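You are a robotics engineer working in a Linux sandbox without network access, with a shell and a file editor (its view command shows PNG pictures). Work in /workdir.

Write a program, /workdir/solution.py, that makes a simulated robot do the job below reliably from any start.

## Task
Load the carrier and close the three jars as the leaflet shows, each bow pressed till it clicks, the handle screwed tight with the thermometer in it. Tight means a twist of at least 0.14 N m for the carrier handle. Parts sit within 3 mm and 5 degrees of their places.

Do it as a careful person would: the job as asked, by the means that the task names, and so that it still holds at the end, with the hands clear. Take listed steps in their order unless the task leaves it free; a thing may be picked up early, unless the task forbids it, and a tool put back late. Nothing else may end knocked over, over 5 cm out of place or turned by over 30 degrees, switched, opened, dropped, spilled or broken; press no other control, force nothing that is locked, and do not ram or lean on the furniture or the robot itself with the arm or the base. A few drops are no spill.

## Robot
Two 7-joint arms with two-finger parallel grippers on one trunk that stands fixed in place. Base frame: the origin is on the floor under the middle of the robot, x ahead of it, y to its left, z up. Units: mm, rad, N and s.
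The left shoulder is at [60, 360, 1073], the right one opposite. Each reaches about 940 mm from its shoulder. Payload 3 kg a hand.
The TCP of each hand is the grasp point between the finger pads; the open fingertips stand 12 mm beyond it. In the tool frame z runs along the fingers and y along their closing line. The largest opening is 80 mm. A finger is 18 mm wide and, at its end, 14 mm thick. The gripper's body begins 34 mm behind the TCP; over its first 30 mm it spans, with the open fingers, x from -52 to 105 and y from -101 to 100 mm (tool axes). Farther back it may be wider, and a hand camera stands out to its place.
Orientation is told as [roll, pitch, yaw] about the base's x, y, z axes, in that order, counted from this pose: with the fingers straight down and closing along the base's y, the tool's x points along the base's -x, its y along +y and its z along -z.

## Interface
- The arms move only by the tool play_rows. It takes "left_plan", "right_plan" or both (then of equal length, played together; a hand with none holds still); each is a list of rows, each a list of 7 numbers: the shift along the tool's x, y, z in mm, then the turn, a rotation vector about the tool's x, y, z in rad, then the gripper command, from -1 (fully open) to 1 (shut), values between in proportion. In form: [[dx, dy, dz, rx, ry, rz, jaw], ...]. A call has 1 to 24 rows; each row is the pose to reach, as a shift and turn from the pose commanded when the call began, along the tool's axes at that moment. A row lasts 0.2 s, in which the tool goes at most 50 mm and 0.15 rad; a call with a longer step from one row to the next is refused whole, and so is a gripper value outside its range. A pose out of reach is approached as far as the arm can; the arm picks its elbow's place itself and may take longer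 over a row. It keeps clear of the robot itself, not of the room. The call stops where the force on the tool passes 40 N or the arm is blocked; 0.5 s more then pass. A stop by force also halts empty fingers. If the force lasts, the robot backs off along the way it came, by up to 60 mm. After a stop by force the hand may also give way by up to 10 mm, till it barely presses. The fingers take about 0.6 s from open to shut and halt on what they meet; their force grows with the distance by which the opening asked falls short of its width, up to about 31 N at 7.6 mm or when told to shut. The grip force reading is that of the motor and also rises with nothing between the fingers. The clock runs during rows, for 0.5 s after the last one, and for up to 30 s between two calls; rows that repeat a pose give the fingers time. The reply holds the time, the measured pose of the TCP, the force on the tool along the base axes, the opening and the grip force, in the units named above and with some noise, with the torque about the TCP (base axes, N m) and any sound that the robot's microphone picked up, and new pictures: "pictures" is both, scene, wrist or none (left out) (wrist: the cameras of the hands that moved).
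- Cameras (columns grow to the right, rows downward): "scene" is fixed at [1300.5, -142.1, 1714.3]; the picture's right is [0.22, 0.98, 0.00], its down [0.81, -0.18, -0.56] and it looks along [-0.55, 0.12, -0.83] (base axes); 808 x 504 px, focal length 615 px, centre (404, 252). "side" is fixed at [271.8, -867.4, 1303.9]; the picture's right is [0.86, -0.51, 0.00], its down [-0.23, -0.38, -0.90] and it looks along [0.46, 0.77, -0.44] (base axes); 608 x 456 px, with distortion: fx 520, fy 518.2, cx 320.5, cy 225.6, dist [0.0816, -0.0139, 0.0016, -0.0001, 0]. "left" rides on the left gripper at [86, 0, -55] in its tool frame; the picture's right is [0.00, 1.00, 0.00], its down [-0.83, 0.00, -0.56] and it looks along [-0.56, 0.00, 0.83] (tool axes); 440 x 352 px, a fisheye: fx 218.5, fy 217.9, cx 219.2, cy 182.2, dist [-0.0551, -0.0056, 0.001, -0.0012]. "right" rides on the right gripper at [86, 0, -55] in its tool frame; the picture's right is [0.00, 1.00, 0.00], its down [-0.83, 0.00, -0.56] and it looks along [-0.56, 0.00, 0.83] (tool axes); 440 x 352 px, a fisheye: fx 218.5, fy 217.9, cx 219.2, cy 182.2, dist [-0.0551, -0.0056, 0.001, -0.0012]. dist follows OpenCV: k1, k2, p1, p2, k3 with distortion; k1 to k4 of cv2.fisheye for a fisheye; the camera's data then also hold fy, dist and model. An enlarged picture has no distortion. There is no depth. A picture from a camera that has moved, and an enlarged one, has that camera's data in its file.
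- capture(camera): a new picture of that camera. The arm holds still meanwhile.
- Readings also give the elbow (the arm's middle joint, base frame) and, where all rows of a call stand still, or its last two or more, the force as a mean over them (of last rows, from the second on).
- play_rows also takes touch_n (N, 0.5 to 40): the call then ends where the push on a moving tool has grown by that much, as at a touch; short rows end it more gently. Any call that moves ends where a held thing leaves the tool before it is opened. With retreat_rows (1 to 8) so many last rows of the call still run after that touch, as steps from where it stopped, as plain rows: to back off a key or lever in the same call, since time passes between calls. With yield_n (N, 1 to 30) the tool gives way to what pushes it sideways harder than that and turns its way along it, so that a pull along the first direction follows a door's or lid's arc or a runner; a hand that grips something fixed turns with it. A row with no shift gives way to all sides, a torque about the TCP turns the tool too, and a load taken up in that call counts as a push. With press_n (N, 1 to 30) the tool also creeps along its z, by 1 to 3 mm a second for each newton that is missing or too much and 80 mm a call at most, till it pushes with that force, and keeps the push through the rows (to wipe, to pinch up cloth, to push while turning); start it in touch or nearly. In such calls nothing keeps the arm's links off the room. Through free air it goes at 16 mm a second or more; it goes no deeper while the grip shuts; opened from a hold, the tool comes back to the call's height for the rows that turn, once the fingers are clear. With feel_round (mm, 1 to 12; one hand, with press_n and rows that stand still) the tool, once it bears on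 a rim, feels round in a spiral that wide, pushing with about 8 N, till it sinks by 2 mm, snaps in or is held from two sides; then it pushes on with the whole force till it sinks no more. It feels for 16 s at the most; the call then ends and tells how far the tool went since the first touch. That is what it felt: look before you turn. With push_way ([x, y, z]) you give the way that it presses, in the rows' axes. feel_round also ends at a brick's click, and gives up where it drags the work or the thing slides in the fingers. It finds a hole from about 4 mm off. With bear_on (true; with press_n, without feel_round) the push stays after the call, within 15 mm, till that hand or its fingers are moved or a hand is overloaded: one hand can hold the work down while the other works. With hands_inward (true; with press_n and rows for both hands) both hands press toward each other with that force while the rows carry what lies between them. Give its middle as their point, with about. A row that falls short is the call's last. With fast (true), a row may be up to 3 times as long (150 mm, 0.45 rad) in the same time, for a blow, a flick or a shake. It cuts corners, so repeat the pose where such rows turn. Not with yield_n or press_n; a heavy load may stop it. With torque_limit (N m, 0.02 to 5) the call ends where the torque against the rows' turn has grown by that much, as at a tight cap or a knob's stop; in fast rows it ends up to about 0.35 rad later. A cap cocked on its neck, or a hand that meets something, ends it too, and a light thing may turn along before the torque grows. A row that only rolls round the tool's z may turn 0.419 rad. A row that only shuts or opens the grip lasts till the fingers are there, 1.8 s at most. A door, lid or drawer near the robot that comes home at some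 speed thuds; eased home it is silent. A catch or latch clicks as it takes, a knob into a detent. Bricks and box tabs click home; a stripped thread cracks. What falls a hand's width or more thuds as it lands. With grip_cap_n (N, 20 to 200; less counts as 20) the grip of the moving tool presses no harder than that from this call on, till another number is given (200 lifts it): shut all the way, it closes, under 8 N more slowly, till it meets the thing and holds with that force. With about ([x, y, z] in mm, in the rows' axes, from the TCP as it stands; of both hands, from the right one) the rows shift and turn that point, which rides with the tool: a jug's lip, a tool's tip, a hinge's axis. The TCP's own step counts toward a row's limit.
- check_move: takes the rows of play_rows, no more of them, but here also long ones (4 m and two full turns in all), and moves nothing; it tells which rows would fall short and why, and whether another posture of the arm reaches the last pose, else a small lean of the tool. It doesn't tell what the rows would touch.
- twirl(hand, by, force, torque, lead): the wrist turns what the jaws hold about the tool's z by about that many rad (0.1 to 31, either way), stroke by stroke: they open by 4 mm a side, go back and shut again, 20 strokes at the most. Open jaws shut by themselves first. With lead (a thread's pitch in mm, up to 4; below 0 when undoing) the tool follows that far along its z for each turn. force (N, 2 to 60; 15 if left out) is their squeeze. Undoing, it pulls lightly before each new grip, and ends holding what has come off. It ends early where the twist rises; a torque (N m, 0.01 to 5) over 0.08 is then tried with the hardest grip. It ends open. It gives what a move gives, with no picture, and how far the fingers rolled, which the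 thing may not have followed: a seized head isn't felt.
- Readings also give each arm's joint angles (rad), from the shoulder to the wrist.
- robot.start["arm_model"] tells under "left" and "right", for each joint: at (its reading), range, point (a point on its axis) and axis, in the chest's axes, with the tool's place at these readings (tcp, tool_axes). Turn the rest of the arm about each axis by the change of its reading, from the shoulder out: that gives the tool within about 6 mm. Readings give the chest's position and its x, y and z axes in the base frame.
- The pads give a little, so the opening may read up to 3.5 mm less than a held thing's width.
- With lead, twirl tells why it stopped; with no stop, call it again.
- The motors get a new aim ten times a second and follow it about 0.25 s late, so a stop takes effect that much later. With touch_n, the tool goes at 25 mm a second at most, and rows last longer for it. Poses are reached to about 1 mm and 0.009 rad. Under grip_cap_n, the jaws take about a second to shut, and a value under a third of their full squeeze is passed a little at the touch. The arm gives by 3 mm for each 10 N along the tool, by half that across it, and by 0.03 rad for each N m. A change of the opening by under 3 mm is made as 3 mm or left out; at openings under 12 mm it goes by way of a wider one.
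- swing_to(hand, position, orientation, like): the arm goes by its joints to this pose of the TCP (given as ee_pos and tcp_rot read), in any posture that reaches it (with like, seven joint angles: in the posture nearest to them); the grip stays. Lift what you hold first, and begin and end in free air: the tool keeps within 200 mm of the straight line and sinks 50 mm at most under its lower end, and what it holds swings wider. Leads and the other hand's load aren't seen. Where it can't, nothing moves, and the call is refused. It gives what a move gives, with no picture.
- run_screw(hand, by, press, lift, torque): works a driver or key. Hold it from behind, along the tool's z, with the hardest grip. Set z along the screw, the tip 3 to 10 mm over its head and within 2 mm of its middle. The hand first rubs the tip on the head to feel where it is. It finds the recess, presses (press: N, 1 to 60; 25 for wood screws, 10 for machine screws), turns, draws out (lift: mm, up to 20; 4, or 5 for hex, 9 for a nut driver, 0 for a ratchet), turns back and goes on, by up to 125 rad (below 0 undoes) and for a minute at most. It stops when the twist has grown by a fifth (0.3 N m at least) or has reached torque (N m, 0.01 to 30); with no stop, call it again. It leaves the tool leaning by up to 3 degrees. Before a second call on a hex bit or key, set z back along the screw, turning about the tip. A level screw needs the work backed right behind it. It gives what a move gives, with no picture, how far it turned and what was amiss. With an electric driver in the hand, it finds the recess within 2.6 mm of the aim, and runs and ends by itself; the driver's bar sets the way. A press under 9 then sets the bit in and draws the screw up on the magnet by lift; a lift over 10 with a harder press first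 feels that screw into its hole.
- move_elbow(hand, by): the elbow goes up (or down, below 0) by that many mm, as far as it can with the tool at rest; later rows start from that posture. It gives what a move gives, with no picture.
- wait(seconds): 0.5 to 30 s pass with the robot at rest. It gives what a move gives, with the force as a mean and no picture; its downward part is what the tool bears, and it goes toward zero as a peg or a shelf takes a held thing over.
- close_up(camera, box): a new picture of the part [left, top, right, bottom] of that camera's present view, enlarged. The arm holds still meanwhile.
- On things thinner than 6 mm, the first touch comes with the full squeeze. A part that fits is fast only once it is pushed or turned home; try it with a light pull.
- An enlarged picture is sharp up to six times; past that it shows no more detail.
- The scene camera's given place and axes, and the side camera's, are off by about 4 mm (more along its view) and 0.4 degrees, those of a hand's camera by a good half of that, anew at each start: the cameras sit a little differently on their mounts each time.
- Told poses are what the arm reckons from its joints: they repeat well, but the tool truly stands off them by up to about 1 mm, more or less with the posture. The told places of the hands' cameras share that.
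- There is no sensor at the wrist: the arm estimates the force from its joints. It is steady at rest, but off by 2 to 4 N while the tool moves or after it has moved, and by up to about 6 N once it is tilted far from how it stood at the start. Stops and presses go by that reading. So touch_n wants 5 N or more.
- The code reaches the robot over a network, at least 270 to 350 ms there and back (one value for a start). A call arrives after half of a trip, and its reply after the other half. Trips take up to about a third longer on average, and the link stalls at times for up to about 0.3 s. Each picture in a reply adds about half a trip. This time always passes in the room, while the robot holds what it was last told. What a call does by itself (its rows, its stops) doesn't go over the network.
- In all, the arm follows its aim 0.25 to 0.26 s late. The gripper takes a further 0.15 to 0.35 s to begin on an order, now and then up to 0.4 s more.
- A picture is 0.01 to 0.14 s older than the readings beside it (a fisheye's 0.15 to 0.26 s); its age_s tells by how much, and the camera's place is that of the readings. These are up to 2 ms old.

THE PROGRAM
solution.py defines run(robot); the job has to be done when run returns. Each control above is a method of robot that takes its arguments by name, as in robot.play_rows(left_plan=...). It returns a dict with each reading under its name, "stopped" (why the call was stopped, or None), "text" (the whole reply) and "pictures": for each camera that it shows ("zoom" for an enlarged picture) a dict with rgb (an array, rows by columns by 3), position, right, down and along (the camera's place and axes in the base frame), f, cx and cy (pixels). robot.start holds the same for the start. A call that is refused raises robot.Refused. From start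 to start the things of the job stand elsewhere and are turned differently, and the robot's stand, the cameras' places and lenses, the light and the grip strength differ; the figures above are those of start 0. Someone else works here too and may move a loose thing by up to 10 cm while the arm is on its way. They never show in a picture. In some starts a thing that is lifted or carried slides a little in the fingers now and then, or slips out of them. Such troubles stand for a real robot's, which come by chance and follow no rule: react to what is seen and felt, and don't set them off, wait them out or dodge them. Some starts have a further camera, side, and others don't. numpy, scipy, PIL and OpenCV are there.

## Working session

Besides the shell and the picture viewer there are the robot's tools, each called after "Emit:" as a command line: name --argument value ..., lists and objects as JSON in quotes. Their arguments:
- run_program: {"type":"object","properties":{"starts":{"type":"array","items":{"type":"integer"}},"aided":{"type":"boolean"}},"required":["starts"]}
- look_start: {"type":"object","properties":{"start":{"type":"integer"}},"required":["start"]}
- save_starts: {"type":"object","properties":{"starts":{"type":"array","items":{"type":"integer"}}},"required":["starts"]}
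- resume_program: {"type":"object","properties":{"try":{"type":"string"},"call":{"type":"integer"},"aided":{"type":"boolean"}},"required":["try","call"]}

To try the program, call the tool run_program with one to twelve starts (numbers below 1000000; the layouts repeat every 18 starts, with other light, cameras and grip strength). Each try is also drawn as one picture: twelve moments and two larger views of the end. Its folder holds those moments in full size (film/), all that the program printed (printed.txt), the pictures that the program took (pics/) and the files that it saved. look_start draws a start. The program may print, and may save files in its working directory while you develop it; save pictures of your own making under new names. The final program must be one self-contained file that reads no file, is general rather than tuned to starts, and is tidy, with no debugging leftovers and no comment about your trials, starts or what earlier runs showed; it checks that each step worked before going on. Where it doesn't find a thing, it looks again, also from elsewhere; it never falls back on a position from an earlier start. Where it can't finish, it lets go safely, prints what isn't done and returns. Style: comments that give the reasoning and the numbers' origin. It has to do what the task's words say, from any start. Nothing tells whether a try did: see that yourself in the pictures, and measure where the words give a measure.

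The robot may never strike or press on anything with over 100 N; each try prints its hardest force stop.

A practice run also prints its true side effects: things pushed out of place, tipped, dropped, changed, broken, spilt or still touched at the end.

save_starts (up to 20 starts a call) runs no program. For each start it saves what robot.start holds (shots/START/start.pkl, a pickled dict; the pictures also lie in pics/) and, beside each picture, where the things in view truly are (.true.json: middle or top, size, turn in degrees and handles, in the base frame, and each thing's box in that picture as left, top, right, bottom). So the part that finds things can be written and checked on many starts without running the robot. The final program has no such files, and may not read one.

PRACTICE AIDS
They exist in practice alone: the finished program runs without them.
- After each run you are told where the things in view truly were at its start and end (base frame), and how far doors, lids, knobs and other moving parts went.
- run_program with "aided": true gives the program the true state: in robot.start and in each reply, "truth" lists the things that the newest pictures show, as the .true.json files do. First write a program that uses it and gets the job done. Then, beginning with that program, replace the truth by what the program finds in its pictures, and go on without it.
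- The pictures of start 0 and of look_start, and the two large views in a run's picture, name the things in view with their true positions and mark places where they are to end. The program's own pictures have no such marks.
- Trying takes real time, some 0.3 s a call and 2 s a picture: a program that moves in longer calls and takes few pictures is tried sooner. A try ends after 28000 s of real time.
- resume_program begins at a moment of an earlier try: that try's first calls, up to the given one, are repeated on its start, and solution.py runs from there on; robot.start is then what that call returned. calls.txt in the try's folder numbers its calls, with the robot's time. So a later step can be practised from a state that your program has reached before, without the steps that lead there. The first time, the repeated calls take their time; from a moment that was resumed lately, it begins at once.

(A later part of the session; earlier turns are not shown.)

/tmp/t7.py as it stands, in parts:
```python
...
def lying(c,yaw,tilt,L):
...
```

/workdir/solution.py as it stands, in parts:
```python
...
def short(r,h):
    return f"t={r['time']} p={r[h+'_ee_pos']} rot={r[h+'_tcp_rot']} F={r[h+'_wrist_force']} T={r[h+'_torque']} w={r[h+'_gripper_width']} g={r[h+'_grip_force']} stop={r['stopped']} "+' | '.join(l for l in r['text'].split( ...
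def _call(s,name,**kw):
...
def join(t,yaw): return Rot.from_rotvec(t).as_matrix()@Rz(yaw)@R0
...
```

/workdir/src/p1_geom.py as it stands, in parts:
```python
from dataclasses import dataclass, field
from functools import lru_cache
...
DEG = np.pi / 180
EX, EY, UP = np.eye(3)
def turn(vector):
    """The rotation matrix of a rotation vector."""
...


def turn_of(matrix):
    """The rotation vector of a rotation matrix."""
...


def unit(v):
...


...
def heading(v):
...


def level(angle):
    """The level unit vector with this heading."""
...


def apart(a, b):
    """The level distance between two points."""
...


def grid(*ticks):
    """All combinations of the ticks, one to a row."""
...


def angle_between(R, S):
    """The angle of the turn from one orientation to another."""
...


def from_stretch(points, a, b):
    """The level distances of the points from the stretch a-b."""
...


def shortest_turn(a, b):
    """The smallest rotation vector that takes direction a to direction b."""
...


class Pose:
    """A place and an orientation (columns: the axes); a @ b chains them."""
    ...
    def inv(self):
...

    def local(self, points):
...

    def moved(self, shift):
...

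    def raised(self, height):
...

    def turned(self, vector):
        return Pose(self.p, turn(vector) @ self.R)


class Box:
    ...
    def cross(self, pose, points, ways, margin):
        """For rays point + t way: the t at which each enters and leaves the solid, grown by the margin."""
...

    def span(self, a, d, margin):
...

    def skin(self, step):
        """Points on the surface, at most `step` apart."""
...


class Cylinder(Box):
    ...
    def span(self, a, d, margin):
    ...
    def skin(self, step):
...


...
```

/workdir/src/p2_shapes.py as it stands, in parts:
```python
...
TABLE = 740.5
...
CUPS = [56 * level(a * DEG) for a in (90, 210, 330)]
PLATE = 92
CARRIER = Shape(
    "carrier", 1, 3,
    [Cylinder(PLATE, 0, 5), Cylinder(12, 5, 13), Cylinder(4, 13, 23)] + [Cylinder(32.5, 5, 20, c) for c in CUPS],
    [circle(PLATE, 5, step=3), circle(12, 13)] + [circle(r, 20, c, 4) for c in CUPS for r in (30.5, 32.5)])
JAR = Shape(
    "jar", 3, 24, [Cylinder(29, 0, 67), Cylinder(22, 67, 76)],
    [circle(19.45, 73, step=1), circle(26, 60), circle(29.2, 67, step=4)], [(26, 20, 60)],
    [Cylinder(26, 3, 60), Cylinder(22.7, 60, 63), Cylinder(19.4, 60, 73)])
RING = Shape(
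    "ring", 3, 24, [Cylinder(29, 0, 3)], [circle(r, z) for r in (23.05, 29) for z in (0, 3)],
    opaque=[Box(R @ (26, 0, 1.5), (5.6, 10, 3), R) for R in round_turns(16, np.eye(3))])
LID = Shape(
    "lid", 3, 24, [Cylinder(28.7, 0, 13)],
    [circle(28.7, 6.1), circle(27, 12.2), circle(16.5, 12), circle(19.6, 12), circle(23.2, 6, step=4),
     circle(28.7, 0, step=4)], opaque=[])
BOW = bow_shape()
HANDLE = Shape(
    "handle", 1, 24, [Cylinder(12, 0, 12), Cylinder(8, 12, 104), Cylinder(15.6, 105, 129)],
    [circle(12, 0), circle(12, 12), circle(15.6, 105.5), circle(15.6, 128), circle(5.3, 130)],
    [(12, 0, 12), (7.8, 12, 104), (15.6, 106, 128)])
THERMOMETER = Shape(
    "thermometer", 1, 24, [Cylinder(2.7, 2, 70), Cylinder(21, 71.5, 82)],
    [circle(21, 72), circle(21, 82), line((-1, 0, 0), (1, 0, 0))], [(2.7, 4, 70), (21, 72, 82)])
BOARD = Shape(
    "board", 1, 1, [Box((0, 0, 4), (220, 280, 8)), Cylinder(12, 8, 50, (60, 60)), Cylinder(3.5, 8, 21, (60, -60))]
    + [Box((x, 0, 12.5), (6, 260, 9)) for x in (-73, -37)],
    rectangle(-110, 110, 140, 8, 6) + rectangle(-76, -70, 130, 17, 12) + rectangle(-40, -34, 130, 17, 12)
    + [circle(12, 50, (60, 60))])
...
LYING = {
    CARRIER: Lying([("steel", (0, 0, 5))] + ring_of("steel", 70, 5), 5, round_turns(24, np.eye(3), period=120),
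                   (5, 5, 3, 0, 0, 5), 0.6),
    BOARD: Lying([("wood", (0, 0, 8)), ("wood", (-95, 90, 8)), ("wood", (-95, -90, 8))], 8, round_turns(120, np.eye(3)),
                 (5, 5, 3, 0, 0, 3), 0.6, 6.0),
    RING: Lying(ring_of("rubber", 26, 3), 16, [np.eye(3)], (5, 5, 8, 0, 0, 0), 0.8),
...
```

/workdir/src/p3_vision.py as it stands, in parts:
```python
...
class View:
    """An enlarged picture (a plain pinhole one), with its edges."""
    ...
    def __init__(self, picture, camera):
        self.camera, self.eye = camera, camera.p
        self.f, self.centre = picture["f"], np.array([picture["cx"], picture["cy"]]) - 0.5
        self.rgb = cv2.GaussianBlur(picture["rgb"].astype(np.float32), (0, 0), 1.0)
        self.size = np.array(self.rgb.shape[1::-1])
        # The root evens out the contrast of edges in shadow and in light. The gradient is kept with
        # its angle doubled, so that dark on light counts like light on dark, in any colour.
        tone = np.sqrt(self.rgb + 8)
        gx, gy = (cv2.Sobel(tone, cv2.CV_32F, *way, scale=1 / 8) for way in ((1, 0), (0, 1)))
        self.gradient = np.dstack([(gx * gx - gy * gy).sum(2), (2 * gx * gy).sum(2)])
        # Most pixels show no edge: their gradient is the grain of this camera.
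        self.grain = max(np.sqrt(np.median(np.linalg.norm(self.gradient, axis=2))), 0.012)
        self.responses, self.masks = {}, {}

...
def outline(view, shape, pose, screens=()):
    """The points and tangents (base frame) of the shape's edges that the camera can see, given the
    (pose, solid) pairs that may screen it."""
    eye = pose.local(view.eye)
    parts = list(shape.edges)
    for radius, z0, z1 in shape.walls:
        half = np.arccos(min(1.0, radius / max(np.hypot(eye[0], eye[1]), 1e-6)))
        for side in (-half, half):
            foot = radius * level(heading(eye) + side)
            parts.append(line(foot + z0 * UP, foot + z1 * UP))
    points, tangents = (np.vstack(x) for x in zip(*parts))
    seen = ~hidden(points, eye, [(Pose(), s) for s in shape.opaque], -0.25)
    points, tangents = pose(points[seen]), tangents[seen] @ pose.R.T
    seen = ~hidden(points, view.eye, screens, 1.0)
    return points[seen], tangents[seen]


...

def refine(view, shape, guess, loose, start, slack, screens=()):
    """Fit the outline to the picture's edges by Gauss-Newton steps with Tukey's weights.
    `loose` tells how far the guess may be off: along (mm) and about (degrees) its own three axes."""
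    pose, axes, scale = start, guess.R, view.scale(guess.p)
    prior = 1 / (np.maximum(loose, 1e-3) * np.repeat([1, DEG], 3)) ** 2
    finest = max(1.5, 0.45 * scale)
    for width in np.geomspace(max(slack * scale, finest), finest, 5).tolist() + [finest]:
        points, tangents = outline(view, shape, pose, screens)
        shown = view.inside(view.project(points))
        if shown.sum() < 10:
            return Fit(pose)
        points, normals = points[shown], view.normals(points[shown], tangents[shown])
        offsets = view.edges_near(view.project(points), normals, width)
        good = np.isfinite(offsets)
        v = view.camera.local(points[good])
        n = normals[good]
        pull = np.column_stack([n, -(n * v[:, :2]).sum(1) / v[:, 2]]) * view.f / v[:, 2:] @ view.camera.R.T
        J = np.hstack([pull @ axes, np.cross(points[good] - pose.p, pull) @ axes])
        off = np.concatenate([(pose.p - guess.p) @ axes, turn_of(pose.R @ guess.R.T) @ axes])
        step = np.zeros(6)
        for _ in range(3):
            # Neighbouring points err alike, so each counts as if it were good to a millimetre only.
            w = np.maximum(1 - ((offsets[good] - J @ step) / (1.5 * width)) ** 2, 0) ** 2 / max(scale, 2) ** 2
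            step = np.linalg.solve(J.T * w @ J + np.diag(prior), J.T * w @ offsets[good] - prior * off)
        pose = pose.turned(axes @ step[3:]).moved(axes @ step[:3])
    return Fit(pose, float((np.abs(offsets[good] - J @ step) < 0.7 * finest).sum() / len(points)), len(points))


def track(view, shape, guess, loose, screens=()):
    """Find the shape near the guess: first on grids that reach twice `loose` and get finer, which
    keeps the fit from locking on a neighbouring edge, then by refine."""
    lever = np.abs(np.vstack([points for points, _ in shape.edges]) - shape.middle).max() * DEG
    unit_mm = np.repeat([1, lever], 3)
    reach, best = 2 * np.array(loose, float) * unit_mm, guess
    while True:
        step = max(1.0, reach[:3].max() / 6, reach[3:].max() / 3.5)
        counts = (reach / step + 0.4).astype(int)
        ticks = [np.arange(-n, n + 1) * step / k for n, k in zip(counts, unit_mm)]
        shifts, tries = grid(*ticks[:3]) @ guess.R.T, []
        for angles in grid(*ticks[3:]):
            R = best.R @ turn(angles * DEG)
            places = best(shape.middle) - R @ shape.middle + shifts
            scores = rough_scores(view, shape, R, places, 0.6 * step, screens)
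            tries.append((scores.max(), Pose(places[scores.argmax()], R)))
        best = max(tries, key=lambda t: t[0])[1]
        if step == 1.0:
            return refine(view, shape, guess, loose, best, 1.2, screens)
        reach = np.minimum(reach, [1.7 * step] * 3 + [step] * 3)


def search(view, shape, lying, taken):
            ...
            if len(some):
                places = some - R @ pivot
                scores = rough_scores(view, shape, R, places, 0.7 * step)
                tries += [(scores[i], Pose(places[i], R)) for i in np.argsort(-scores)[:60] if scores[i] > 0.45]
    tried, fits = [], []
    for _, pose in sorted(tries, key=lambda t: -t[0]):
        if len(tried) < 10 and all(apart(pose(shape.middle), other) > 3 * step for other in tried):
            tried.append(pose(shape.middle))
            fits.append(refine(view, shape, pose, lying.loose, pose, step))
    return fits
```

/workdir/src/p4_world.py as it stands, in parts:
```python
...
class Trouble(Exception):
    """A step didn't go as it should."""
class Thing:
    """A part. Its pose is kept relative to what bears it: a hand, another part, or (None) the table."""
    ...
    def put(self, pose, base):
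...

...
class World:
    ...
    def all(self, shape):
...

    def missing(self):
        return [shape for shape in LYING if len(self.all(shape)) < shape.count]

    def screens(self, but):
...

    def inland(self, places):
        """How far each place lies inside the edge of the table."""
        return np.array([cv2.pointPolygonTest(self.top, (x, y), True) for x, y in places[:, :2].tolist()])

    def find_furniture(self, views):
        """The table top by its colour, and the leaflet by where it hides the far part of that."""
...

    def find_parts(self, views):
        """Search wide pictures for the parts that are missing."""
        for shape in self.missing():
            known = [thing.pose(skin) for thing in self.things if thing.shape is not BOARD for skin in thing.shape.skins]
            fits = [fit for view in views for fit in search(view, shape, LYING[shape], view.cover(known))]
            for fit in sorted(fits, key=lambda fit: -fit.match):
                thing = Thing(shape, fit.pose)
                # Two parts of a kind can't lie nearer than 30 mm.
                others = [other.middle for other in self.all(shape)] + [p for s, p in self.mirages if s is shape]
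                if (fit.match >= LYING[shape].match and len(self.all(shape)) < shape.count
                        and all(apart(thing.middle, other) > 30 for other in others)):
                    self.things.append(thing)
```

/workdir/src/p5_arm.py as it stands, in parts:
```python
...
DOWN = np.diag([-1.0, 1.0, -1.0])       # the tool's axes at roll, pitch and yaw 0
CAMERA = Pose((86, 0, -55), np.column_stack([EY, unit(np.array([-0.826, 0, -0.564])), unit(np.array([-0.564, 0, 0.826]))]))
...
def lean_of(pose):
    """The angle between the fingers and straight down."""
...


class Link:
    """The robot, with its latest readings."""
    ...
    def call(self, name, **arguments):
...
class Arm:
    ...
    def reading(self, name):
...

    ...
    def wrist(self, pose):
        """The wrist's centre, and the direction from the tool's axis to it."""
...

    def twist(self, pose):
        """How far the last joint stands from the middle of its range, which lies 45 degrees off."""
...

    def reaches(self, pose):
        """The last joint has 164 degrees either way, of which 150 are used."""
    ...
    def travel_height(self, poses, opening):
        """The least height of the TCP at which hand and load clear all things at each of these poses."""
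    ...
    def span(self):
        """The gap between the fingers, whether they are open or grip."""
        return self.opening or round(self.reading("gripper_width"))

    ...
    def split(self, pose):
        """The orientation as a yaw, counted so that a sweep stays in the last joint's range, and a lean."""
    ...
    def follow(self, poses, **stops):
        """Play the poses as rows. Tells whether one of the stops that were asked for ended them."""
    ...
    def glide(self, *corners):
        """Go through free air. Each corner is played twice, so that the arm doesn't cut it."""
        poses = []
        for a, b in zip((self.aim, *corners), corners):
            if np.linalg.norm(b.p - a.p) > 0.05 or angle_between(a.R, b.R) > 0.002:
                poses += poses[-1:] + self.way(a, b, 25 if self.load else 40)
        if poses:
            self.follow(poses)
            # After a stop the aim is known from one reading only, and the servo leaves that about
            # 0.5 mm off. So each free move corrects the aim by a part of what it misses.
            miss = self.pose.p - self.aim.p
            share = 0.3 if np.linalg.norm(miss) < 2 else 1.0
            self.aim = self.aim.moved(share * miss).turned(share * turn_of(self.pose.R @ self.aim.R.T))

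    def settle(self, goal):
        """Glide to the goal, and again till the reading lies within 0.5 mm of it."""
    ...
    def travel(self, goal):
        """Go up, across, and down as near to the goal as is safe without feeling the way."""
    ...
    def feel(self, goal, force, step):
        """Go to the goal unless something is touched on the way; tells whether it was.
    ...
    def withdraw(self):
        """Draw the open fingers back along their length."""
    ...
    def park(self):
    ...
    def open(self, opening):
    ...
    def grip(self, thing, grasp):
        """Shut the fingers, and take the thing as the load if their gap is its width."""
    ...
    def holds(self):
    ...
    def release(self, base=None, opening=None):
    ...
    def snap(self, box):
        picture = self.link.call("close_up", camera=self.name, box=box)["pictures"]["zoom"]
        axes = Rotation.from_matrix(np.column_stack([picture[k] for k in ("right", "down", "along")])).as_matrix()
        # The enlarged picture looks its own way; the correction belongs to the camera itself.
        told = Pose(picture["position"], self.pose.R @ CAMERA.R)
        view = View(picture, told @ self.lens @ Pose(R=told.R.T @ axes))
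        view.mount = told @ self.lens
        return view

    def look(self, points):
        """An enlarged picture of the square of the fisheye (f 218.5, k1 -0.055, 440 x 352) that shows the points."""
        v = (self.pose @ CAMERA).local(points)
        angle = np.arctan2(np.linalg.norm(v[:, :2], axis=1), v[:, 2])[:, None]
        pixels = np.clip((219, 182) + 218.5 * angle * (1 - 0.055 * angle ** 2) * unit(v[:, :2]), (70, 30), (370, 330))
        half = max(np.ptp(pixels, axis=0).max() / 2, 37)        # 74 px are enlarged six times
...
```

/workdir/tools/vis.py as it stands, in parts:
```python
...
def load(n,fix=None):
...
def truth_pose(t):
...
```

```bash
cd /workdir; python3 - <<'E'
p='/workdir/src/p5_arm.py'; s=open(p).read()
old=s[s.index("        # The enlarged picture looks its own way"):s.index("    def look(self, points)")]
s=s.replace(old,'''        return View(picture, Pose(picture["position"], axes) @ self.lens)

''')
open(p,'w').write(s)
p='/workdir/src/p3_vision.py'; s=open(p).read()
s=s.replace("self.camera, self.eye = camera, camera.p","self.camera = camera").replace("view.eye","view.camera.p")
s=s.replace('''def refine(view, shape, guess, loose, start, slack, screens=()):
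    """Fit the outline to the picture's edges by Gauss-Newton steps with Tukey's weights.
    `loose` tells how far the guess may be off: along (mm) and about (degrees) its own three axes."""
    pose, axes, scale = start, guess.R, view.scale(guess.p)
''','''def refine(view, shape, guess, loose, pivot, start, slack, screens=()):
    """Fit the outline to the picture's edges by Gauss-Newton steps with Tukey's weights. `loose` tells
    how far the guess may be off: along (mm) and about (degrees) its own three axes, at its point `pivot`."""
    pose, axes, scale = start, guess.R, view.scale(guess(shape.middle))
''')
s=s.replace("np.cross(points[good] - pose.p, pull)","np.cross(points[good] - pose(pivot), pull)").replace("[(pose.p - guess.p) @ axes,","[(pose(pivot) - guess(pivot)) @ axes,")
s=s.replace("pose = pose.turned(axes @ step[3:]).moved(axes @ step[:3])","pose = pose.turned(axes @ step[3:], pose(pivot)).moved(axes @ step[:3])")
s=s.replace("def track(view, shape, guess, loose, screens=()):","def track(view, shape, guess, loose, pivot, screens):")
s=s.replace("for points, _ in shape.edges]) - shape.middle).max()","for points, _ in shape.edges]) - pivot).max()")
s=s.replace("places = best(shape.middle) - R @ shape.middle + shifts","places = best(pivot) - R @ pivot + shifts")
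s=s.replace("return refine(view, shape, guess, loose, best, 1.2, screens)","return refine(view, shape, guess, loose, pivot, best, 1.2, screens)")
s=s.replace("refine(view, shape, pose, lying.loose, pose, step)","refine(view, shape, pose, lying.loose, shape.middle, pose, step)")
open(p,'w').write(s)
p='/workdir/src/p1_geom.py'; s=open(p).read()
s=s.replace('''    def turned(self, vector):
        return Pose(self.p, turn(vector) @ self.R)
''','''    def turned(self, vector, about):
        R = turn(vector)
        return Pose(about + R @ (self.p - about), R @ self.R)
''')
open(p,'w').write(s)
p='/workdir/src/p5_arm.py'; s=open(p).read()
s=s.replace("self.aim.moved(share * miss).turned(share * turn_of(self.pose.R @ self.aim.R.T))","self.aim.turned(share * turn_of(self.pose.R @ self.aim.R.T), self.aim.p).moved(share * miss)")
open(p,'w').write(s)
p='/workdir/src/p4_world.py'; s=open(p).read()
s=s.replace('''    def find_parts(self, views):
        """Search wide pictures for the parts that are missing."""
        for shape in self.missing():
''','''    def find_parts(self, views, shapes):
        """Search wide pictures for those of these parts that are missing."""
        for shape in filter(self.lacks, shapes):
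''').replace('''    def missing(self):
        return [shape for shape in LYING if len(self.all(shape)) < shape.count]
''','''    def lacks(self, shape):
        return len(self.all(shape)) < shape.count
''').replace('''                if (fit.match >= LYING[shape].match and len(self.all(shape)) < shape.count
                        and all(apart(thing.middle, other) > 30 for other in others)):
''','''                if fit.match >= LYING[shape].match and self.lacks(shape) and all(apart(thing.middle, p) > 30 for p in others):
''').replace('''    def inland(self, places):''','''    def rest(self, thing):
        """Put the thing down on what lies under it, if it seems to hover or sink in by a few mm only."""
        room = self.room(thing.skin, np.ones(len(thing.skin)), [thing])
        if abs(room) < 4:
            thing.put(thing.pose.raised(-room), thing.base)

    def inland(self, places):''')
open(p,'w').write(s)
p='/workdir/src/p2_shapes.py'; s=open(p).read()
s=s.replace("(5, 5, 3, 0, 0, 3), 0.6, 6.0)","(5, 5, 0, 0, 0, 3), 0.6, 6.0)")
open(p,'w').write(s)
E
cat > src/p6_grasps.py <<'E'

# ---------------------------------------------------------------- grasps and seats
# A part is put in its place from above, with a PLACE grasp. Bows, handle and thermometer lie on
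# their sides: one hand picks them up with a GIVE grasp and holds them out to the other. Where reach
# or room allow neither, a MOVE grasp first takes the part to a free spot.

PLACE, GIVE, MOVE = range(3)


@dataclass(eq=False)
class Grasp:
    role: int
    pose: Pose          # of the tool, in the part's frame
    spot: np.ndarray    # the point of the part between the pads
    width: float        # of the part there
    opening: int
    play: float         # how much higher the hand may stay, to keep `gap` over what lies below
    gap: float
    cost: float


def grasps(role, spots, closing, along, width, opening, depth, play, lean=0, gap=1.5):
    """Grasps at these spots (best first), which lie `depth` beyond the TCP: either way round, and
    leaning by up to `lean` degrees about the closing line, which adds about 3.5 mm of reach a degree."""
    found = []
    for rank, spot in enumerate(np.array(spots, float)):
        for y, angle in itertools.product((closing, -closing), range(-lean, lean + 1, 10)):
            R = np.column_stack([np.cross(y, along), y, along]) @ turn(EY * angle * DEG)
            # A leaning finger gets lowest with one corner, so the spot goes towards that corner.
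            pad = (-5 * np.clip(angle / 20, -1, 1), 0, depth)
            # A giving hand has to keep its camera out of the taking hand's way.
            keeps_role = abs(angle) <= 10 if role == PLACE else angle == 0 and y is closing
            found.append(Grasp(role if keeps_role else MOVE, Pose(spot - R @ pad, R), spot, width, opening, play, gap,
                               10 * rank + abs(angle)))
    return found


GRASPS = {
    # By the wall of a cup, on the side away from the stud.
    CARRIER: [grasp for a in np.arange(0, 181, 30) * DEG
              for grasp in grasps(MOVE, [CUPS[0] + 31 * level(a) + 16 * UP], level(a), -UP, 4, 20, 9, 0)],
    JAR: grasps(PLACE, [(0, 0, 52)], EY, -UP, 57, 76, 4, 10, lean=40),
    # By its wall, so that it stays round, and with the fingertips no lower than the ring itself.
    RING: grasps(PLACE, [(0, 26, 1.5)], EY, -UP, 6, 20, 10.5, 1.2, lean=20, gap=0.3),
    LID: grasps(PLACE, [(0, 0, 4)], EY, -UP, 56, 74, 10, 1.5, lean=30),
    BOW: (grasps(PLACE, [(0, 0, 9)], EX, -UP, 15, 32, 6.5, 1)                                   # the hump
          + grasps(GIVE, [(0, 0, -11)], EX, -EY, 62.5, 78, 8, 2, lean=30)                       # across both legs
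          + grasps(MOVE, [(30.8, 0, -11), (-30.8, 0, -11)], EX, -EY, 2, 16, 8, 2, lean=30)      # one leg
          + grasps(MOVE, [(19.3, 0, 0.6), (-19.3, 0, 0.6)], UP, -EY, 2, 16, 8, 2, lean=20)),    # one shoulder
    HANDLE: (grasps(PLACE, [(0, 0, 117)], EY, -UP, 31, 50, 5, 2)
             + grasps(GIVE, [(0, 0, z) for z in (70, 52, 86)], EX, -EY, 15, 32, 4, 4, lean=30)),
    THERMOMETER: (grasps(PLACE, [(0, 0, 77)], EY, -UP, 42, 60, 3, 2)
                  + grasps(GIVE, [(0, 0, z) for z in (48, 34)], EX, -EY, 5, 22, 5, 4, lean=30)),
}

# How far off a part's pose may be (as for refine) when it lies flat on what bears it, when it lies
# anyhow, and when it has slid in the fingers (about the tool's axes: the pads leave x and z free).
RESTING = {
    CARRIER: (3, 3, 0.7, 0, 0, 2), JAR: (4, 4, 0.5, 0, 0, 0), RING: (4, 4, 0.7, 0, 0, 0), LID: (4, 4, 0.5, 0, 0, 0),
    BOW: (4, 0.5, 4, 0, 4, 0), HANDLE: (4, 1.5, 4, 3, 3, 0), THERMOMETER: (4, 1.5, 4, 4, 4, 0),
}
ANYHOW = (4, 4, 4, 6, 6, 6)
IN_HAND = (2, 0.5, 2, 1.5, 2.5, 1.5)


@dataclass(eq=False)
class Seat:
    shape: Shape
    pose: Pose          # in the carrier's frame
    entry: float        # how far over its seat the part first meets what guides it
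    thing: Thing = None


def seats():
    """The leaflet's steps in their order. It shows all three bows lying the same way."""
    stacks = [Seat(shape, Pose(cup + z * UP), entry)
              for shape, z, entry in ((JAR, 5, 15), (RING, 72, 9), (LID, 75, 6), (BOW, 88.5, 25)) for cup in CUPS]
    return stacks + [Seat(HANDLE, Pose(13 * UP), 10), Seat(THERMOMETER, Pose(73 * UP), 70)]
E
cat > src/p7_job.py <<'E'

# ---------------------------------------------------------------- looking and planning

MATCH = 0.5         # the least share of an outline that has to show in a close picture
HOVER = 100         # a camera this far over its grasp has the part in the middle of its picture


class Cell:
    """Both arms and what they know: finding things, and choosing how to take them and where to put them."""

    def __init__(self, robot):
        self.link, self.world = Link(robot), World()
        self.arms = [Arm(self.link, self.world, name) for name in ("left", "right")]
        self.lane = None        # the stretch along which the carrier is to slide
        self.failed = []        # tool poses at which a pick went wrong

    def other(self, arm):
        return self.arms[arm is self.arms[0]]

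    def use(self, arm):
        """The hands don't keep clear of each other, so one waits at its own side while the other works."""
        self.other(arm).park()
        return arm

    def overview(self, x, y, z):
        """A picture straight down from there, 64 degrees wide. The camera goes ahead of the hand,
        and the hand leans out by 24 degrees, so that the fingers stay at the picture's edge."""
        arm = self.use(self.arms[int(y < 0)])
        R = turn(-24 * DEG * EY) @ turn(np.pi * UP) @ DOWN
        arm.travel(Pose((np.clip(x, 600, 850), np.clip(y, -520, 520), z) - R @ CAMERA.p, R))
        return arm, arm.snap([119, 42, 319, 242])

    def survey(self, shift=0):
        """Eight overlapping pictures that take in all that the arms can reach, each with its arm."""
        return [self.overview(x - shift, side * (y + shift), 1150 - shift)
                for side in (1, -1) for x, y in ((650, 150), (850, 150), (850, 450), (650, 450))]

    def explore(self):
        """Find the carrier, use it to set the cameras right, and then find the rest in the same pictures."""
        shots = self.survey()
        views = [view for _, view in shots]
        self.world.find_furniture(views)
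        self.world.find_parts(views, [CARRIER])
        for arm in self.arms[::-1]:
            self.calibrate(arm)
        for arm, view in shots:
            view.camera = view.camera @ arm.lens
        self.world.find_parts(views, LYING)
        if self.world.lacks(BOARD):
            self.find(BOARD)

    def find(self, shape, near=None):
        """Look for a part that isn't known: from three places over where it was, then all over the table."""
        for shift in ((0, 0), (-70, 70), (70, -70)) if near is not None else ():
            self.world.find_parts([self.overview(*(near[:2] + shift), 1080)[1]], [shape])
            if not self.world.lacks(shape):
                return
        for shift in (0, 50):
            self.world.find_parts([view for _, view in self.survey(shift)], [shape])
            if not self.world.lacks(shape):
                return

    def lose(self, thing):
        """Forget where the thing was, and look for it."""
        place = thing.middle
        self.world.things.remove(thing)
        self.find(thing.shape, place)

    def lookout(self, arm, point, yaw):
        """A pose with the point on the camera's axis, 210 mm off, as near this yaw as the arm can."""
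        outward = turn(heading(point - arm.shoulder) * UP)
        for lean, off in sorted(grid([0, 15, 30, 45], range(-90, 91, 15)).tolist(), key=lambda o: o[0] + abs(o[1])):
            R = outward @ turn(-lean * DEG * EY) @ turn((yaw + off) * DEG * UP) @ DOWN
            pose = Pose(point - R @ CAMERA((0, 0, 210)), R)
            lift = max(0, arm.travel_height([pose], arm.span()) - pose.p[2])
            if lift < 40 and arm.reaches(pose.raised(lift)):
                return pose.raised(lift)
        raise Trouble(f"the {arm.name} camera can't get near the carrier")

    def calibrate(self, arm):
        """The camera sits up to about 6 mm off its told place. Seen from three sides, the carrier has
        to come out at one place, level and on the table; least squares give the camera's shift and turn."""
        for _ in range(3):
            rows, sights = [], 0
            carrier = self.the(CARRIER)
            for yaw in (0, -90, -180):
                self.use(arm).travel(self.lookout(arm, carrier.middle, yaw * arm.side))
                view, fit = self.measure(arm, carrier, [(5, 5, 4, 1, 1, 3)])
                if fit.match < MATCH:
                    break
                R, lever = view.camera.R, np.cross(np.eye(3), view.camera.local(fit.pose.p))
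                lean = shortest_turn(UP, fit.pose.R[:, 2])
                # Unknowns: shift, turn, the carrier's place. A fit is good to 0.4 mm and 0.2 degrees.
                rows += [np.column_stack([-R, R @ lever, np.eye(3), fit.pose.p]) / 0.4,
                         np.column_stack([0 * R, -R, 0 * R, lean])[:2] / (0.2 * DEG)]
                sights += 1
            if sights < 3:
                self.lose(carrier)
                continue
            priors = np.column_stack([np.eye(9), TABLE * np.eye(9)[8]]) * np.array([1 / 3] * 3 + [4 / DEG] * 3 + [0, 0, 2])[:, None]
            system = np.vstack(rows + [priors])
            x = np.linalg.lstsq(system[:, :9], system[:, 9], rcond=None)[0]
            if np.abs(system[:, :9] @ x - system[:, 9]).max() < 4:
                arm.lens = arm.lens @ Pose(x[:3], turn(x[3:6]))
                carrier.put(Pose(x[6:], turn(heading(fit.pose.R[:, 0]) * UP)), None)
                return
        raise Trouble(f"the {arm.name} camera's pictures of the carrier don't agree")

    def loose(self, shape):
        """The parts of this kind that lie about; it looks for them if none is known."""
        if all(thing.base for thing in self.world.all(shape)):
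            self.find(shape)
        things = [thing for thing in self.world.all(shape) if not thing.base]
        if not things:
            raise Trouble(f"no {shape.name} is to be seen")
        return things

    def the(self, shape):
        return self.loose(shape)[0]

    def measure(self, arm, thing, looses):
        """Fit the thing in a close picture. A wider `loose` is tried only if the fit is poor, and has
        to do clearly better, as it has more ways to fit by chance."""
        shape, middle = thing.shape, thing.middle
        view = arm.look(middle + (thing.skin - middle) * (1 + 2 * max(looses[0][:3]) / shape.radius))
        screens = self.world.screens(but=thing) + arm.screens(True) + self.other(arm).screens(False)
        pivot = thing.base.grasp.spot if thing.base in self.arms else shape.middle
        best = None
        for loose in looses:
            if best is None or best.match < 0.75:
                loose = np.multiply(loose, [1] * 5 + [shape.symmetry < 24])     # a round part shows no spin
                fit = track(view, shape, thing.pose, loose, pivot, screens)
                best = fit if best is None or fit.match > best.match + 0.1 else best
        return view, best

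    def sight(self, arm, thing, *looses):
        """Correct the thing's pose by a close picture; tells whether it showed there."""
        fit = self.measure(arm, thing, looses)[1]
        if fit.match >= MATCH:
            thing.put(fit.pose, thing.base)
        return fit.match >= MATCH

    def sight_held(self, arm, thing):
        """See how the thing lies in the hand that holds it. If the picture doesn't tell, the grasp does."""
        across = np.abs(thing.offset.R)
        loose = np.concatenate([IN_HAND[:3] @ across, IN_HAND[3:] @ across])
        self.sight(arm, thing, loose, 2.5 * loose)

    def choose(self, thing, allowed=lambda arm, tool: True):
        """The best way to pick the thing up, as (cost, arm, grasp, tool pose), or None."""
        options = []
        for spin, grasp in itertools.product(thing.shape.spins, GRASPS[thing.shape]):
            tool = thing.pose @ spin @ grasp.pose
            if lean_of(tool) < 45 * DEG:
                cost = 200 * grasp.role + grasp.cost + lean_of(tool) / DEG
                cost += 150 * sum(apart(tool.p, bad.p) < 15 and angle_between(tool.R, bad.R) < 0.3 for bad in self.failed)
                for arm in self.arms:
                    if arm.reaches(tool) and arm.reaches(tool.raised(HOVER)):
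                        effort = 0.05 * apart(tool.p, arm.shoulder) + 2 * abs(arm.twist(tool))
                        effort += 4 * angle_between(tool.R, arm.aim.R) + 0.02 * apart(tool.p, arm.aim.p)
                        # 6 mm of room round the hand are better than the 2 that will do.
                        options += [(cost + effort + extra, margin, arm, grasp, tool) for margin, extra in ((6, 0), (2, 40))]
        for cost, margin, arm, grasp, tool in sorted(options, key=lambda option: option[0]):
            lift = max(0, grasp.gap - arm.room(tool, grasp.opening, margin, [thing]))
            if lift <= grasp.play and allowed(arm, tool):
                return cost, arm, grasp, tool.raised(lift)
        return None

    def free_places(self, but):
        """Places well on the table, and how far each lies from the nearest thing or the carrier's lane."""
        places = grid(np.arange(560.0, 900, 20), np.arange(-620.0, 621, 20), [TABLE])
        places = places[self.world.inland(places) > 70]
        skins = np.vstack([thing.skin[:, :2] for thing in self.world.things if thing is not but])
        free = cKDTree(skins).query(places[:, :2])[0]
        if self.lane:
            free = np.minimum(free, from_stretch(places, *self.lane) - PLATE)
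        return places, free

    def resting_pose(self, arm):
        """The tool pose that puts the load down on a free spot, from where it is easy to take."""
        thing, held = arm.load, arm.pose
        places, free = self.free_places(thing)
        stretch = np.hypot(*(places - arm.shoulder)[:, :2].T)
        merit = np.minimum(free, 130) - 0.05 * np.hypot(*(places - thing.middle)[:, :2].T) - np.maximum(stretch - 740, 0)
        offset, fallback = thing.offset, None
        for place, angle in itertools.product(places[np.argsort(-merit)[:15]], (0, 45, -45, 90, -90, 135, -135, 180)):
            tool = held.turned(angle * DEG * UP, thing.middle).moved(place - thing.middle)
            tool = tool.raised(TABLE - (tool @ offset)(thing.shape.skin)[:, 2].min())
            lift = max(0, 0.3 - arm.room(tool, arm.grasp.opening, 6, [thing]))
            if lift < 10 and arm.reaches(tool) and arm.reaches(tool.raised(HOVER)):
                fallback = fallback or tool.raised(lift)
                thing.put(tool @ offset, None)
                choice = self.choose(thing)
                thing.base, thing.offset = arm, offset
                if choice and choice[2].role != MOVE:
                    return tool.raised(lift)
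        if not fallback:
            raise Trouble(f"there is no room to put the {thing.shape.name} down")
        return fallback

    def meeting(self, giver):
        """The giver's pose for a handover: over free table, with the hands leaning 45 degrees away from each
        other, so that they stand at a right angle, and with both cameras hanging down on the outside."""
        taker, thing = self.other(giver), giver.load
        R = turn(-giver.side * 45 * DEG * EX) @ giver.home.R
        places, free = self.free_places(thing)
        for place in places[np.argsort(0.2 * np.abs(places[:, 1]) + 0.1 * places[:, 0] - np.minimum(free, 100))]:
            give = Pose(place, R)
            grasp, take = self.taking(taker, give @ thing.offset, thing.shape)
            if giver.reaches(give.raised(150)) and taker.reaches(take.raised(150)):
                lift = max(giver.travel_height([give], giver.span()) - give.p[2],
                           taker.travel_height([take], grasp.opening) - take.p[2])
                if giver.reaches(give.raised(lift)) and taker.reaches(take.raised(lift)):
                    return give.raised(lift)
        raise Trouble("the hands can't meet")

    def taking(self, taker, pose, shape):
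        """The grasp and tool pose for taking a part that is held out at this pose."""
        R = turn(-taker.side * 45 * DEG * EX) @ taker.home.R
        options = [(grasp, pose @ spin @ grasp.pose) for spin in shape.spins for grasp in GRASPS[shape] if grasp.role == PLACE]
        return min(options, key=lambda option: angle_between(option[1].R, R))

    def placing(self, arm, seat_pose):
        """The seat's pose, spun so that the arm can best put its load there."""
        options = []
        for spin in arm.load.shape.spins:
            tool = seat_pose @ spin @ arm.load.offset.inv()
            if arm.reaches(tool) and arm.reaches(tool.raised(HOVER)):
                cost = np.linalg.norm(arm.wrist(tool)[0] - arm.shoulder) / 30 + abs(arm.twist(tool))
                options.append((cost + 0.5 * angle_between(tool.R, arm.aim.R), spin, tool))
        for _, spin, tool in sorted(options, key=lambda option: option[0]):
            if arm.room(tool, arm.grasp.opening, 2, [arm.load]) > -12:      # a ring is let go 10 mm over its seat
                return spin
        raise Trouble(f"the {arm.name} hand can't get to the {arm.load.shape.name}'s place")
E
cat > src/p8_steps.py <<'E'


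# ---------------------------------------------------------------- the job


class Job(Cell):
    def __init__(self, robot):
        super().__init__(robot)
        self.seats = seats()

    def run(self):
        for arm in self.arms:
            arm.park()
        self.persist(lambda: self.explore() or True)
        self.persist(self.fetch_carrier)
        for seat in self.seats:
            self.persist(lambda: self.mount(seat))

    def persist(self, step):
        """Repeat the step till it tells that it is through, and start anew from a safe state after each trouble."""
        troubles = 0
        for _ in range(40):
            try:
                if troubles:
                    self.recover()
                if step():
                    return
            except Trouble as trouble:
                troubles += 1
                print(f"again: {trouble}")
                if troubles == 8:
                    break
        raise Trouble("a step fails again and again")

    def recover(self):
        """Open empty hands, get both up from the table, and look for what has fallen."""
        fallen = []
        for arm in self.arms:
            if arm.load and not arm.holds():
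                fallen.append(arm.load)
                arm.release()
            arm.travel(arm.aim)
        for thing in fallen:
            self.lose(thing)

    def holder(self):
        return next((arm for arm in self.arms if arm.load), None)

    # -- taking and putting down

    def pick(self, things, allowed=lambda arm, tool: True):
        """Grip the one of these things that is easiest to take. Gives the arm, or None if it only got nearer."""
        choices = [(choice, thing) for thing in things if (choice := self.choose(thing, allowed))]
        if not choices:
            return self.make_room(things[0])
        (_, arm, grasp, tool), thing = min(choices, key=lambda c: c[0][0])
        self.use(arm).travel(tool.raised(HOVER))
        arm.open(grasp.opening)
        self.world.rest(thing)
        if not self.sight(arm, thing, RESTING[thing.shape], ANYHOW):
            self.world.mirages.append((thing.shape, thing.middle))
            return self.lose(thing)
        choice = self.choose(thing, allowed)
        if not choice or choice[1] is not arm:
            return None
        _, _, grasp, tool = choice
        arm.open(grasp.opening)
        arm.travel(tool)
        try:
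            # Quickly while only the fingers are among the things, and slowly for the last 12 mm.
            touched = arm.feel(tool.raised(12), 8, 10) or arm.feel(tool, 8, 3)
            if touched and arm.pose.p[2] > tool.p[2] + grasp.play + 1:
                raise Trouble(f"the {arm.name} hand met something over the {thing.shape.name}")
            # Someone may have moved it while the hand came down.
            planned = thing.middle
            if not self.sight(arm, thing, np.minimum(RESTING[thing.shape], 2)) or apart(thing.middle, planned) > 3.5:
                raise Trouble(f"the {thing.shape.name} isn't between the fingers")
            arm.grip(thing, grasp)
        except Trouble:
            self.failed.append(tool)
            raise
        return arm

    def make_room(self, thing):
        """Take away the nearest loose thing that can be taken."""
        others = [other for other in self.world.things if other.shape in GRASPS and other.shape is not CARRIER
                  and other is not thing and not other.base and apart(other.middle, thing.middle) < 200]
        for other in sorted(others, key=lambda other: apart(other.middle, thing.middle)):
            if self.choose(other):
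                arm = self.pick([other])
                return arm and self.put_aside(arm)
        raise Trouble(f"there is no way to take the {thing.shape.name}")

    def put_aside(self, arm):
        arm.travel(arm.aim)
        tool = self.resting_pose(arm)
        arm.travel(tool)
        if not arm.feel(tool.raised(12), 8, 10):
            arm.feel(tool, 6, 2)
        arm.release()
        arm.travel(arm.aim)

    def hand_over(self, giver):
        taker, thing = self.other(giver), giver.load
        giver.travel(self.meeting(giver))
        grasp, tool = self.taking(taker, thing.pose, thing.shape)
        taker.open(grasp.opening)
        taker.travel(tool @ Pose((0, 0, -60)))
        try:
            self.sight_held(taker, thing)
            grasp, tool = self.taking(taker, thing.pose, thing.shape)
            taker.settle(tool @ Pose((0, 0, -25)))
            if taker.feel(tool, 8, 4):
                raise Trouble(f"the {taker.name} hand met something at the handover")
            taker.grip(thing, grasp)
            giver.release(opening=min(80, giver.grasp.opening + 10))
        finally:
            spare = giver if taker.load else taker
            spare.withdraw()
            spare.park()

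    # -- the carrier

    def handy(self, carrier_pose, spare):
        """Whether both arms reach all cups with upright hands (795 mm from a shoulder), with so much to spare."""
        return all(apart(cup, arm.shoulder) < 795 - spare for cup in carrier_pose(CUPS) for arm in self.arms)

    def fetch_carrier(self):
        """Slide the carrier to where both arms can work on it, clearing its way first."""
        if self.holder():
            return self.put_aside(self.holder())
        carrier = self.the(CARRIER)
        if self.handy(carrier.pose, 5):
            self.lane = None
            return True
        start = carrier.pose.p
        options = []
        goals = grid(np.arange(600.0, 760, 10), np.arange(-120.0, 121, 10), [start[2]])
        others = [thing for thing in self.world.things if thing is not carrier and not thing.base]
        for goal in goals[self.world.inland(goals) > PLATE + 25]:
            if self.handy(Pose(goal, carrier.pose.R), 15):
                # Loose things keep 25 mm from the plate, which leaves room to take them later.
                gaps = [(from_stretch(thing.skin, start, goal).min() - PLATE, thing) for thing in others]
                blockers = [thing for gap, thing in gaps if gap < 25 and thing.shape in GRASPS]
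                squeeze = max([15 - gap for gap, thing in gaps if thing.shape not in GRASPS] + [0])
                options.append((apart(start, goal) + 100 * len(blockers) + 100 * squeeze, goal, blockers))
        if not options:
            raise Trouble("there is no place for the carrier that both arms reach")
        _, goal, blockers = min(options, key=lambda option: option[0])
        self.lane = (start, goal)
        if blockers:
            self.pick(blockers)
            return False

        def can_slide(arm, tool):
            way = arm.way(tool, tool.moved(goal - start), 15)
            return arm.reaches(way[-1]) and all(arm.room(pose, 20, 8, [carrier]) > 1 for pose in way)

        arm = self.pick([carrier], can_slide)
        if arm:
            try:
                arm.feel(arm.aim.moved((goal - carrier.pose.p) * (1, 1, 0)), 15, 5)
            finally:
                arm.release()
                carrier.put(Pose((*carrier.pose.p[:2], TABLE), turn(heading(carrier.pose.R[:, 0]) * UP)), None)
            arm.travel(self.lookout(arm, carrier.middle, 0))
            self.sight_carrier(arm)
        return False

    def sight_carrier(self, arm):
        carrier = self.the(CARRIER)
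        if not self.sight(arm, carrier, RESTING[CARRIER], (8, 8, 0.7, 0, 0, 12)):
            raise Trouble("the carrier isn't where it was")
        return carrier

    # -- the leaflet's steps

    def mount(self, seat):
        """Take the next step towards filling this seat; tells whether it is filled."""
        arm = self.holder()
        if not arm:
            self.pick(self.loose(seat.shape))
        elif arm.grasp.role == MOVE or arm.load.shape is not seat.shape:
            self.put_aside(arm)
        elif arm.grasp.role == GIVE:
            self.hand_over(arm)
        else:
            self.put_on(arm, seat)
        return seat.thing is not None

    def put_on(self, arm, seat):
        thing, carrier = arm.load, self.the(CARRIER)
        place = seat.pose @ self.placing(arm, carrier.pose @ seat.pose)

        def goal():
            return carrier.pose @ place @ thing.offset.inv()

        arm.travel(goal().raised(seat.entry + 20))
        self.sight_carrier(arm)
        self.sight_held(arm, thing)
        tool = goal()
        if not arm.reaches(tool):
            raise Trouble("the carrier has moved out of reach")
        arm.glide(tool.raised(max(arm.aim.p[2] - tool.p[2], seat.entry + 20)))
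        if arm.feel(tool.raised(seat.entry + 8), 8, 10):
            raise Trouble(f"the {thing.shape.name} met something over its place")
        arm.settle(tool.raised(seat.entry + 4))
        if seat.shape is RING:
            self.drop_ring(arm, tool)
        elif seat.shape is BOW:
            self.press_bow(arm, tool)
        else:
            self.insert(arm, tool, 5 if seat.shape is HANDLE else 0)
        if seat.shape is HANDLE:
            self.screw(arm, carrier, place)
        arm.release(opening=12 if seat.shape is RING else None)
        arm.travel(arm.aim.raised(60))
        self.check(arm, thing, carrier, place)
        seat.thing = thing

    def insert(self, arm, tool, short):
        """Lower the load till it bears on something. If that is a rim, feel round for the hole."""
        arm.feel(tool.raised(short - 4), 6, 2)
        if arm.pose.p[2] > tool.p[2] + short + 3:
            arm.follow([arm.aim] * 3, press_n=8, feel_round=4)
            arm.glide(arm.aim.raised(0.5))
            arm.feel(arm.aim.raised(tool.p[2] + short - 4 - arm.aim.p[2]), 6, 2)
        if arm.pose.p[2] > tool.p[2] + short + 3:
            raise Trouble(f"the {arm.load.shape.name} doesn't go in")

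    def drop_ring(self, arm, tool):
        """The finger inside the ring can't pass the jar's mouth, so the ring is let go just over it."""
        arm.settle(tool.raised(0.8 - arm.room(tool, arm.span(), 2, [arm.load])))

    def press_bow(self, arm, tool):
        """Press in steps till the hooks click under the jar's flange; a catch takes 25 N at the most."""
        arm.feel(tool, 6, 2)
        for _ in range(16):
            if "heard" in self.link.readings["text"]:
                break
            if arm.reading("wrist_force")[2] > 32:
                raise Trouble("the bow doesn't click")
            arm.follow([arm.aim.raised(-1.5)])
        else:
            raise Trouble("the bow doesn't click")
        arm.follow([arm.aim.raised(arm.pose.p[2] - arm.aim.p[2])])      # the arm has given way: unload it

    def screw(self, arm, carrier, place):
        """Run the handle down its 5 mm of thread (1.25 mm a turn), then tighten it."""
        handle = arm.load
        handle.put(handle.pose, carrier)
        arm.load = None
        for _ in range(4):
            reply = self.link.call("twirl", hand=arm.name, by=12, force=25, torque=0.2, lead=1.25)
            arm.aim, arm.opening = arm.pose, round(arm.reading("gripper_width"))
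            if reply["stopped"]:
                break
        # The strokes may have dragged the carrier a little, and left the wrist anywhere in its range.
        arm.open(arm.grasp.opening)
        arm.travel(arm.aim.raised(40))
        self.sight_carrier(arm)
        handle.put(carrier.pose @ place, carrier)
        tools = [handle.pose @ spin @ arm.grasp.pose for spin in HANDLE.spins]
        tool = min(tools, key=lambda tool: abs(arm.twist(tool)))
        arm.travel(tool)
        if arm.feel(tool, 8, 5):
            raise Trouble("the hand met something over the handle")
        arm.grip(handle, arm.grasp)
        # 0.5 N m stands well clear of both the 0.14 asked for and the reading's noise (0.1). The push
        # keeps the carrier from turning along.
        for _ in range(3):
            turns = [arm.aim @ Pose(R=turn(0.03 * k * UP)) for k in range(1, 21)]
            if arm.follow(turns, press_n=15, torque_limit=0.5):
                return
        raise Trouble("the handle doesn't get tight")

    def check(self, arm, thing, carrier, place):
        """See that the part sits within the 3 mm and 5 degrees asked for, less the pictures' own error."""
        thing.put(carrier.pose @ place, None)
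        if not self.sight(arm, thing, (1.5, 1.5, 1, 1, 1, 2), ANYHOW):
            self.lose(thing)
            raise Trouble(f"the {thing.shape.name} isn't at its place")
        for again in (False, True):
            if again:
                self.sight_carrier(arm)
            seated = carrier.pose @ place
            if (np.linalg.norm(thing.middle - seated(thing.shape.middle)) < 2.5
                    and angle_between(thing.pose.R, seated.R) < 4 * DEG):
                return thing.put(seated, carrier)
        raise Trouble(f"the {thing.shape.name} doesn't sit right")

    def stand_down(self):
        """Put down what is still held, and take the hands away."""
        for step in (self.recover, lambda: self.holder() and self.put_aside(self.holder()), *(arm.park for arm in self.arms)):
            try:
                step()
            except Trouble as trouble:
                print(f"while letting go: {trouble}")


def run(robot):
    job = Job(robot)
    try:
        job.run()
    except Trouble as trouble:
        print(f"stopped: {trouble}")
    job.stand_down()
    undone = [seat.shape.name for seat in job.seats if not seat.thing]
    print("not done: " + ", ".join(undone) if undone else "done")
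E
sed -i 's/^from dataclasses import dataclass, field/import itertools\nfrom dataclasses import dataclass, field/' src/p1_geom.py
cat > dev/log.py <<'E'


# ======== development log
import json, pickle, time as _time, traceback
_LOG = open("log.txt", "w"); _N = [0, 0]; _LINK = [None]
def log(*a): print(*a, file=_LOG, flush=True)
def _r(v, n=1): return np.round(np.asarray(v, float), n).tolist()
_call = Link.call
def _logged_call(self, name, **kw):
    _LINK[0] = self
    r = _call(self, name, **kw); _N[0] += 1
    if name != "close_up":
        h = kw.get("hand") or ("left" if "left_plan" in kw else "right"); plan = kw.get(h + "_plan")
        extra = [l for l in r["text"].split("\n") if not l.startswith(("left_", "right_", "time", "chest", "left joints", "right joints", "stopped", "truth"))]
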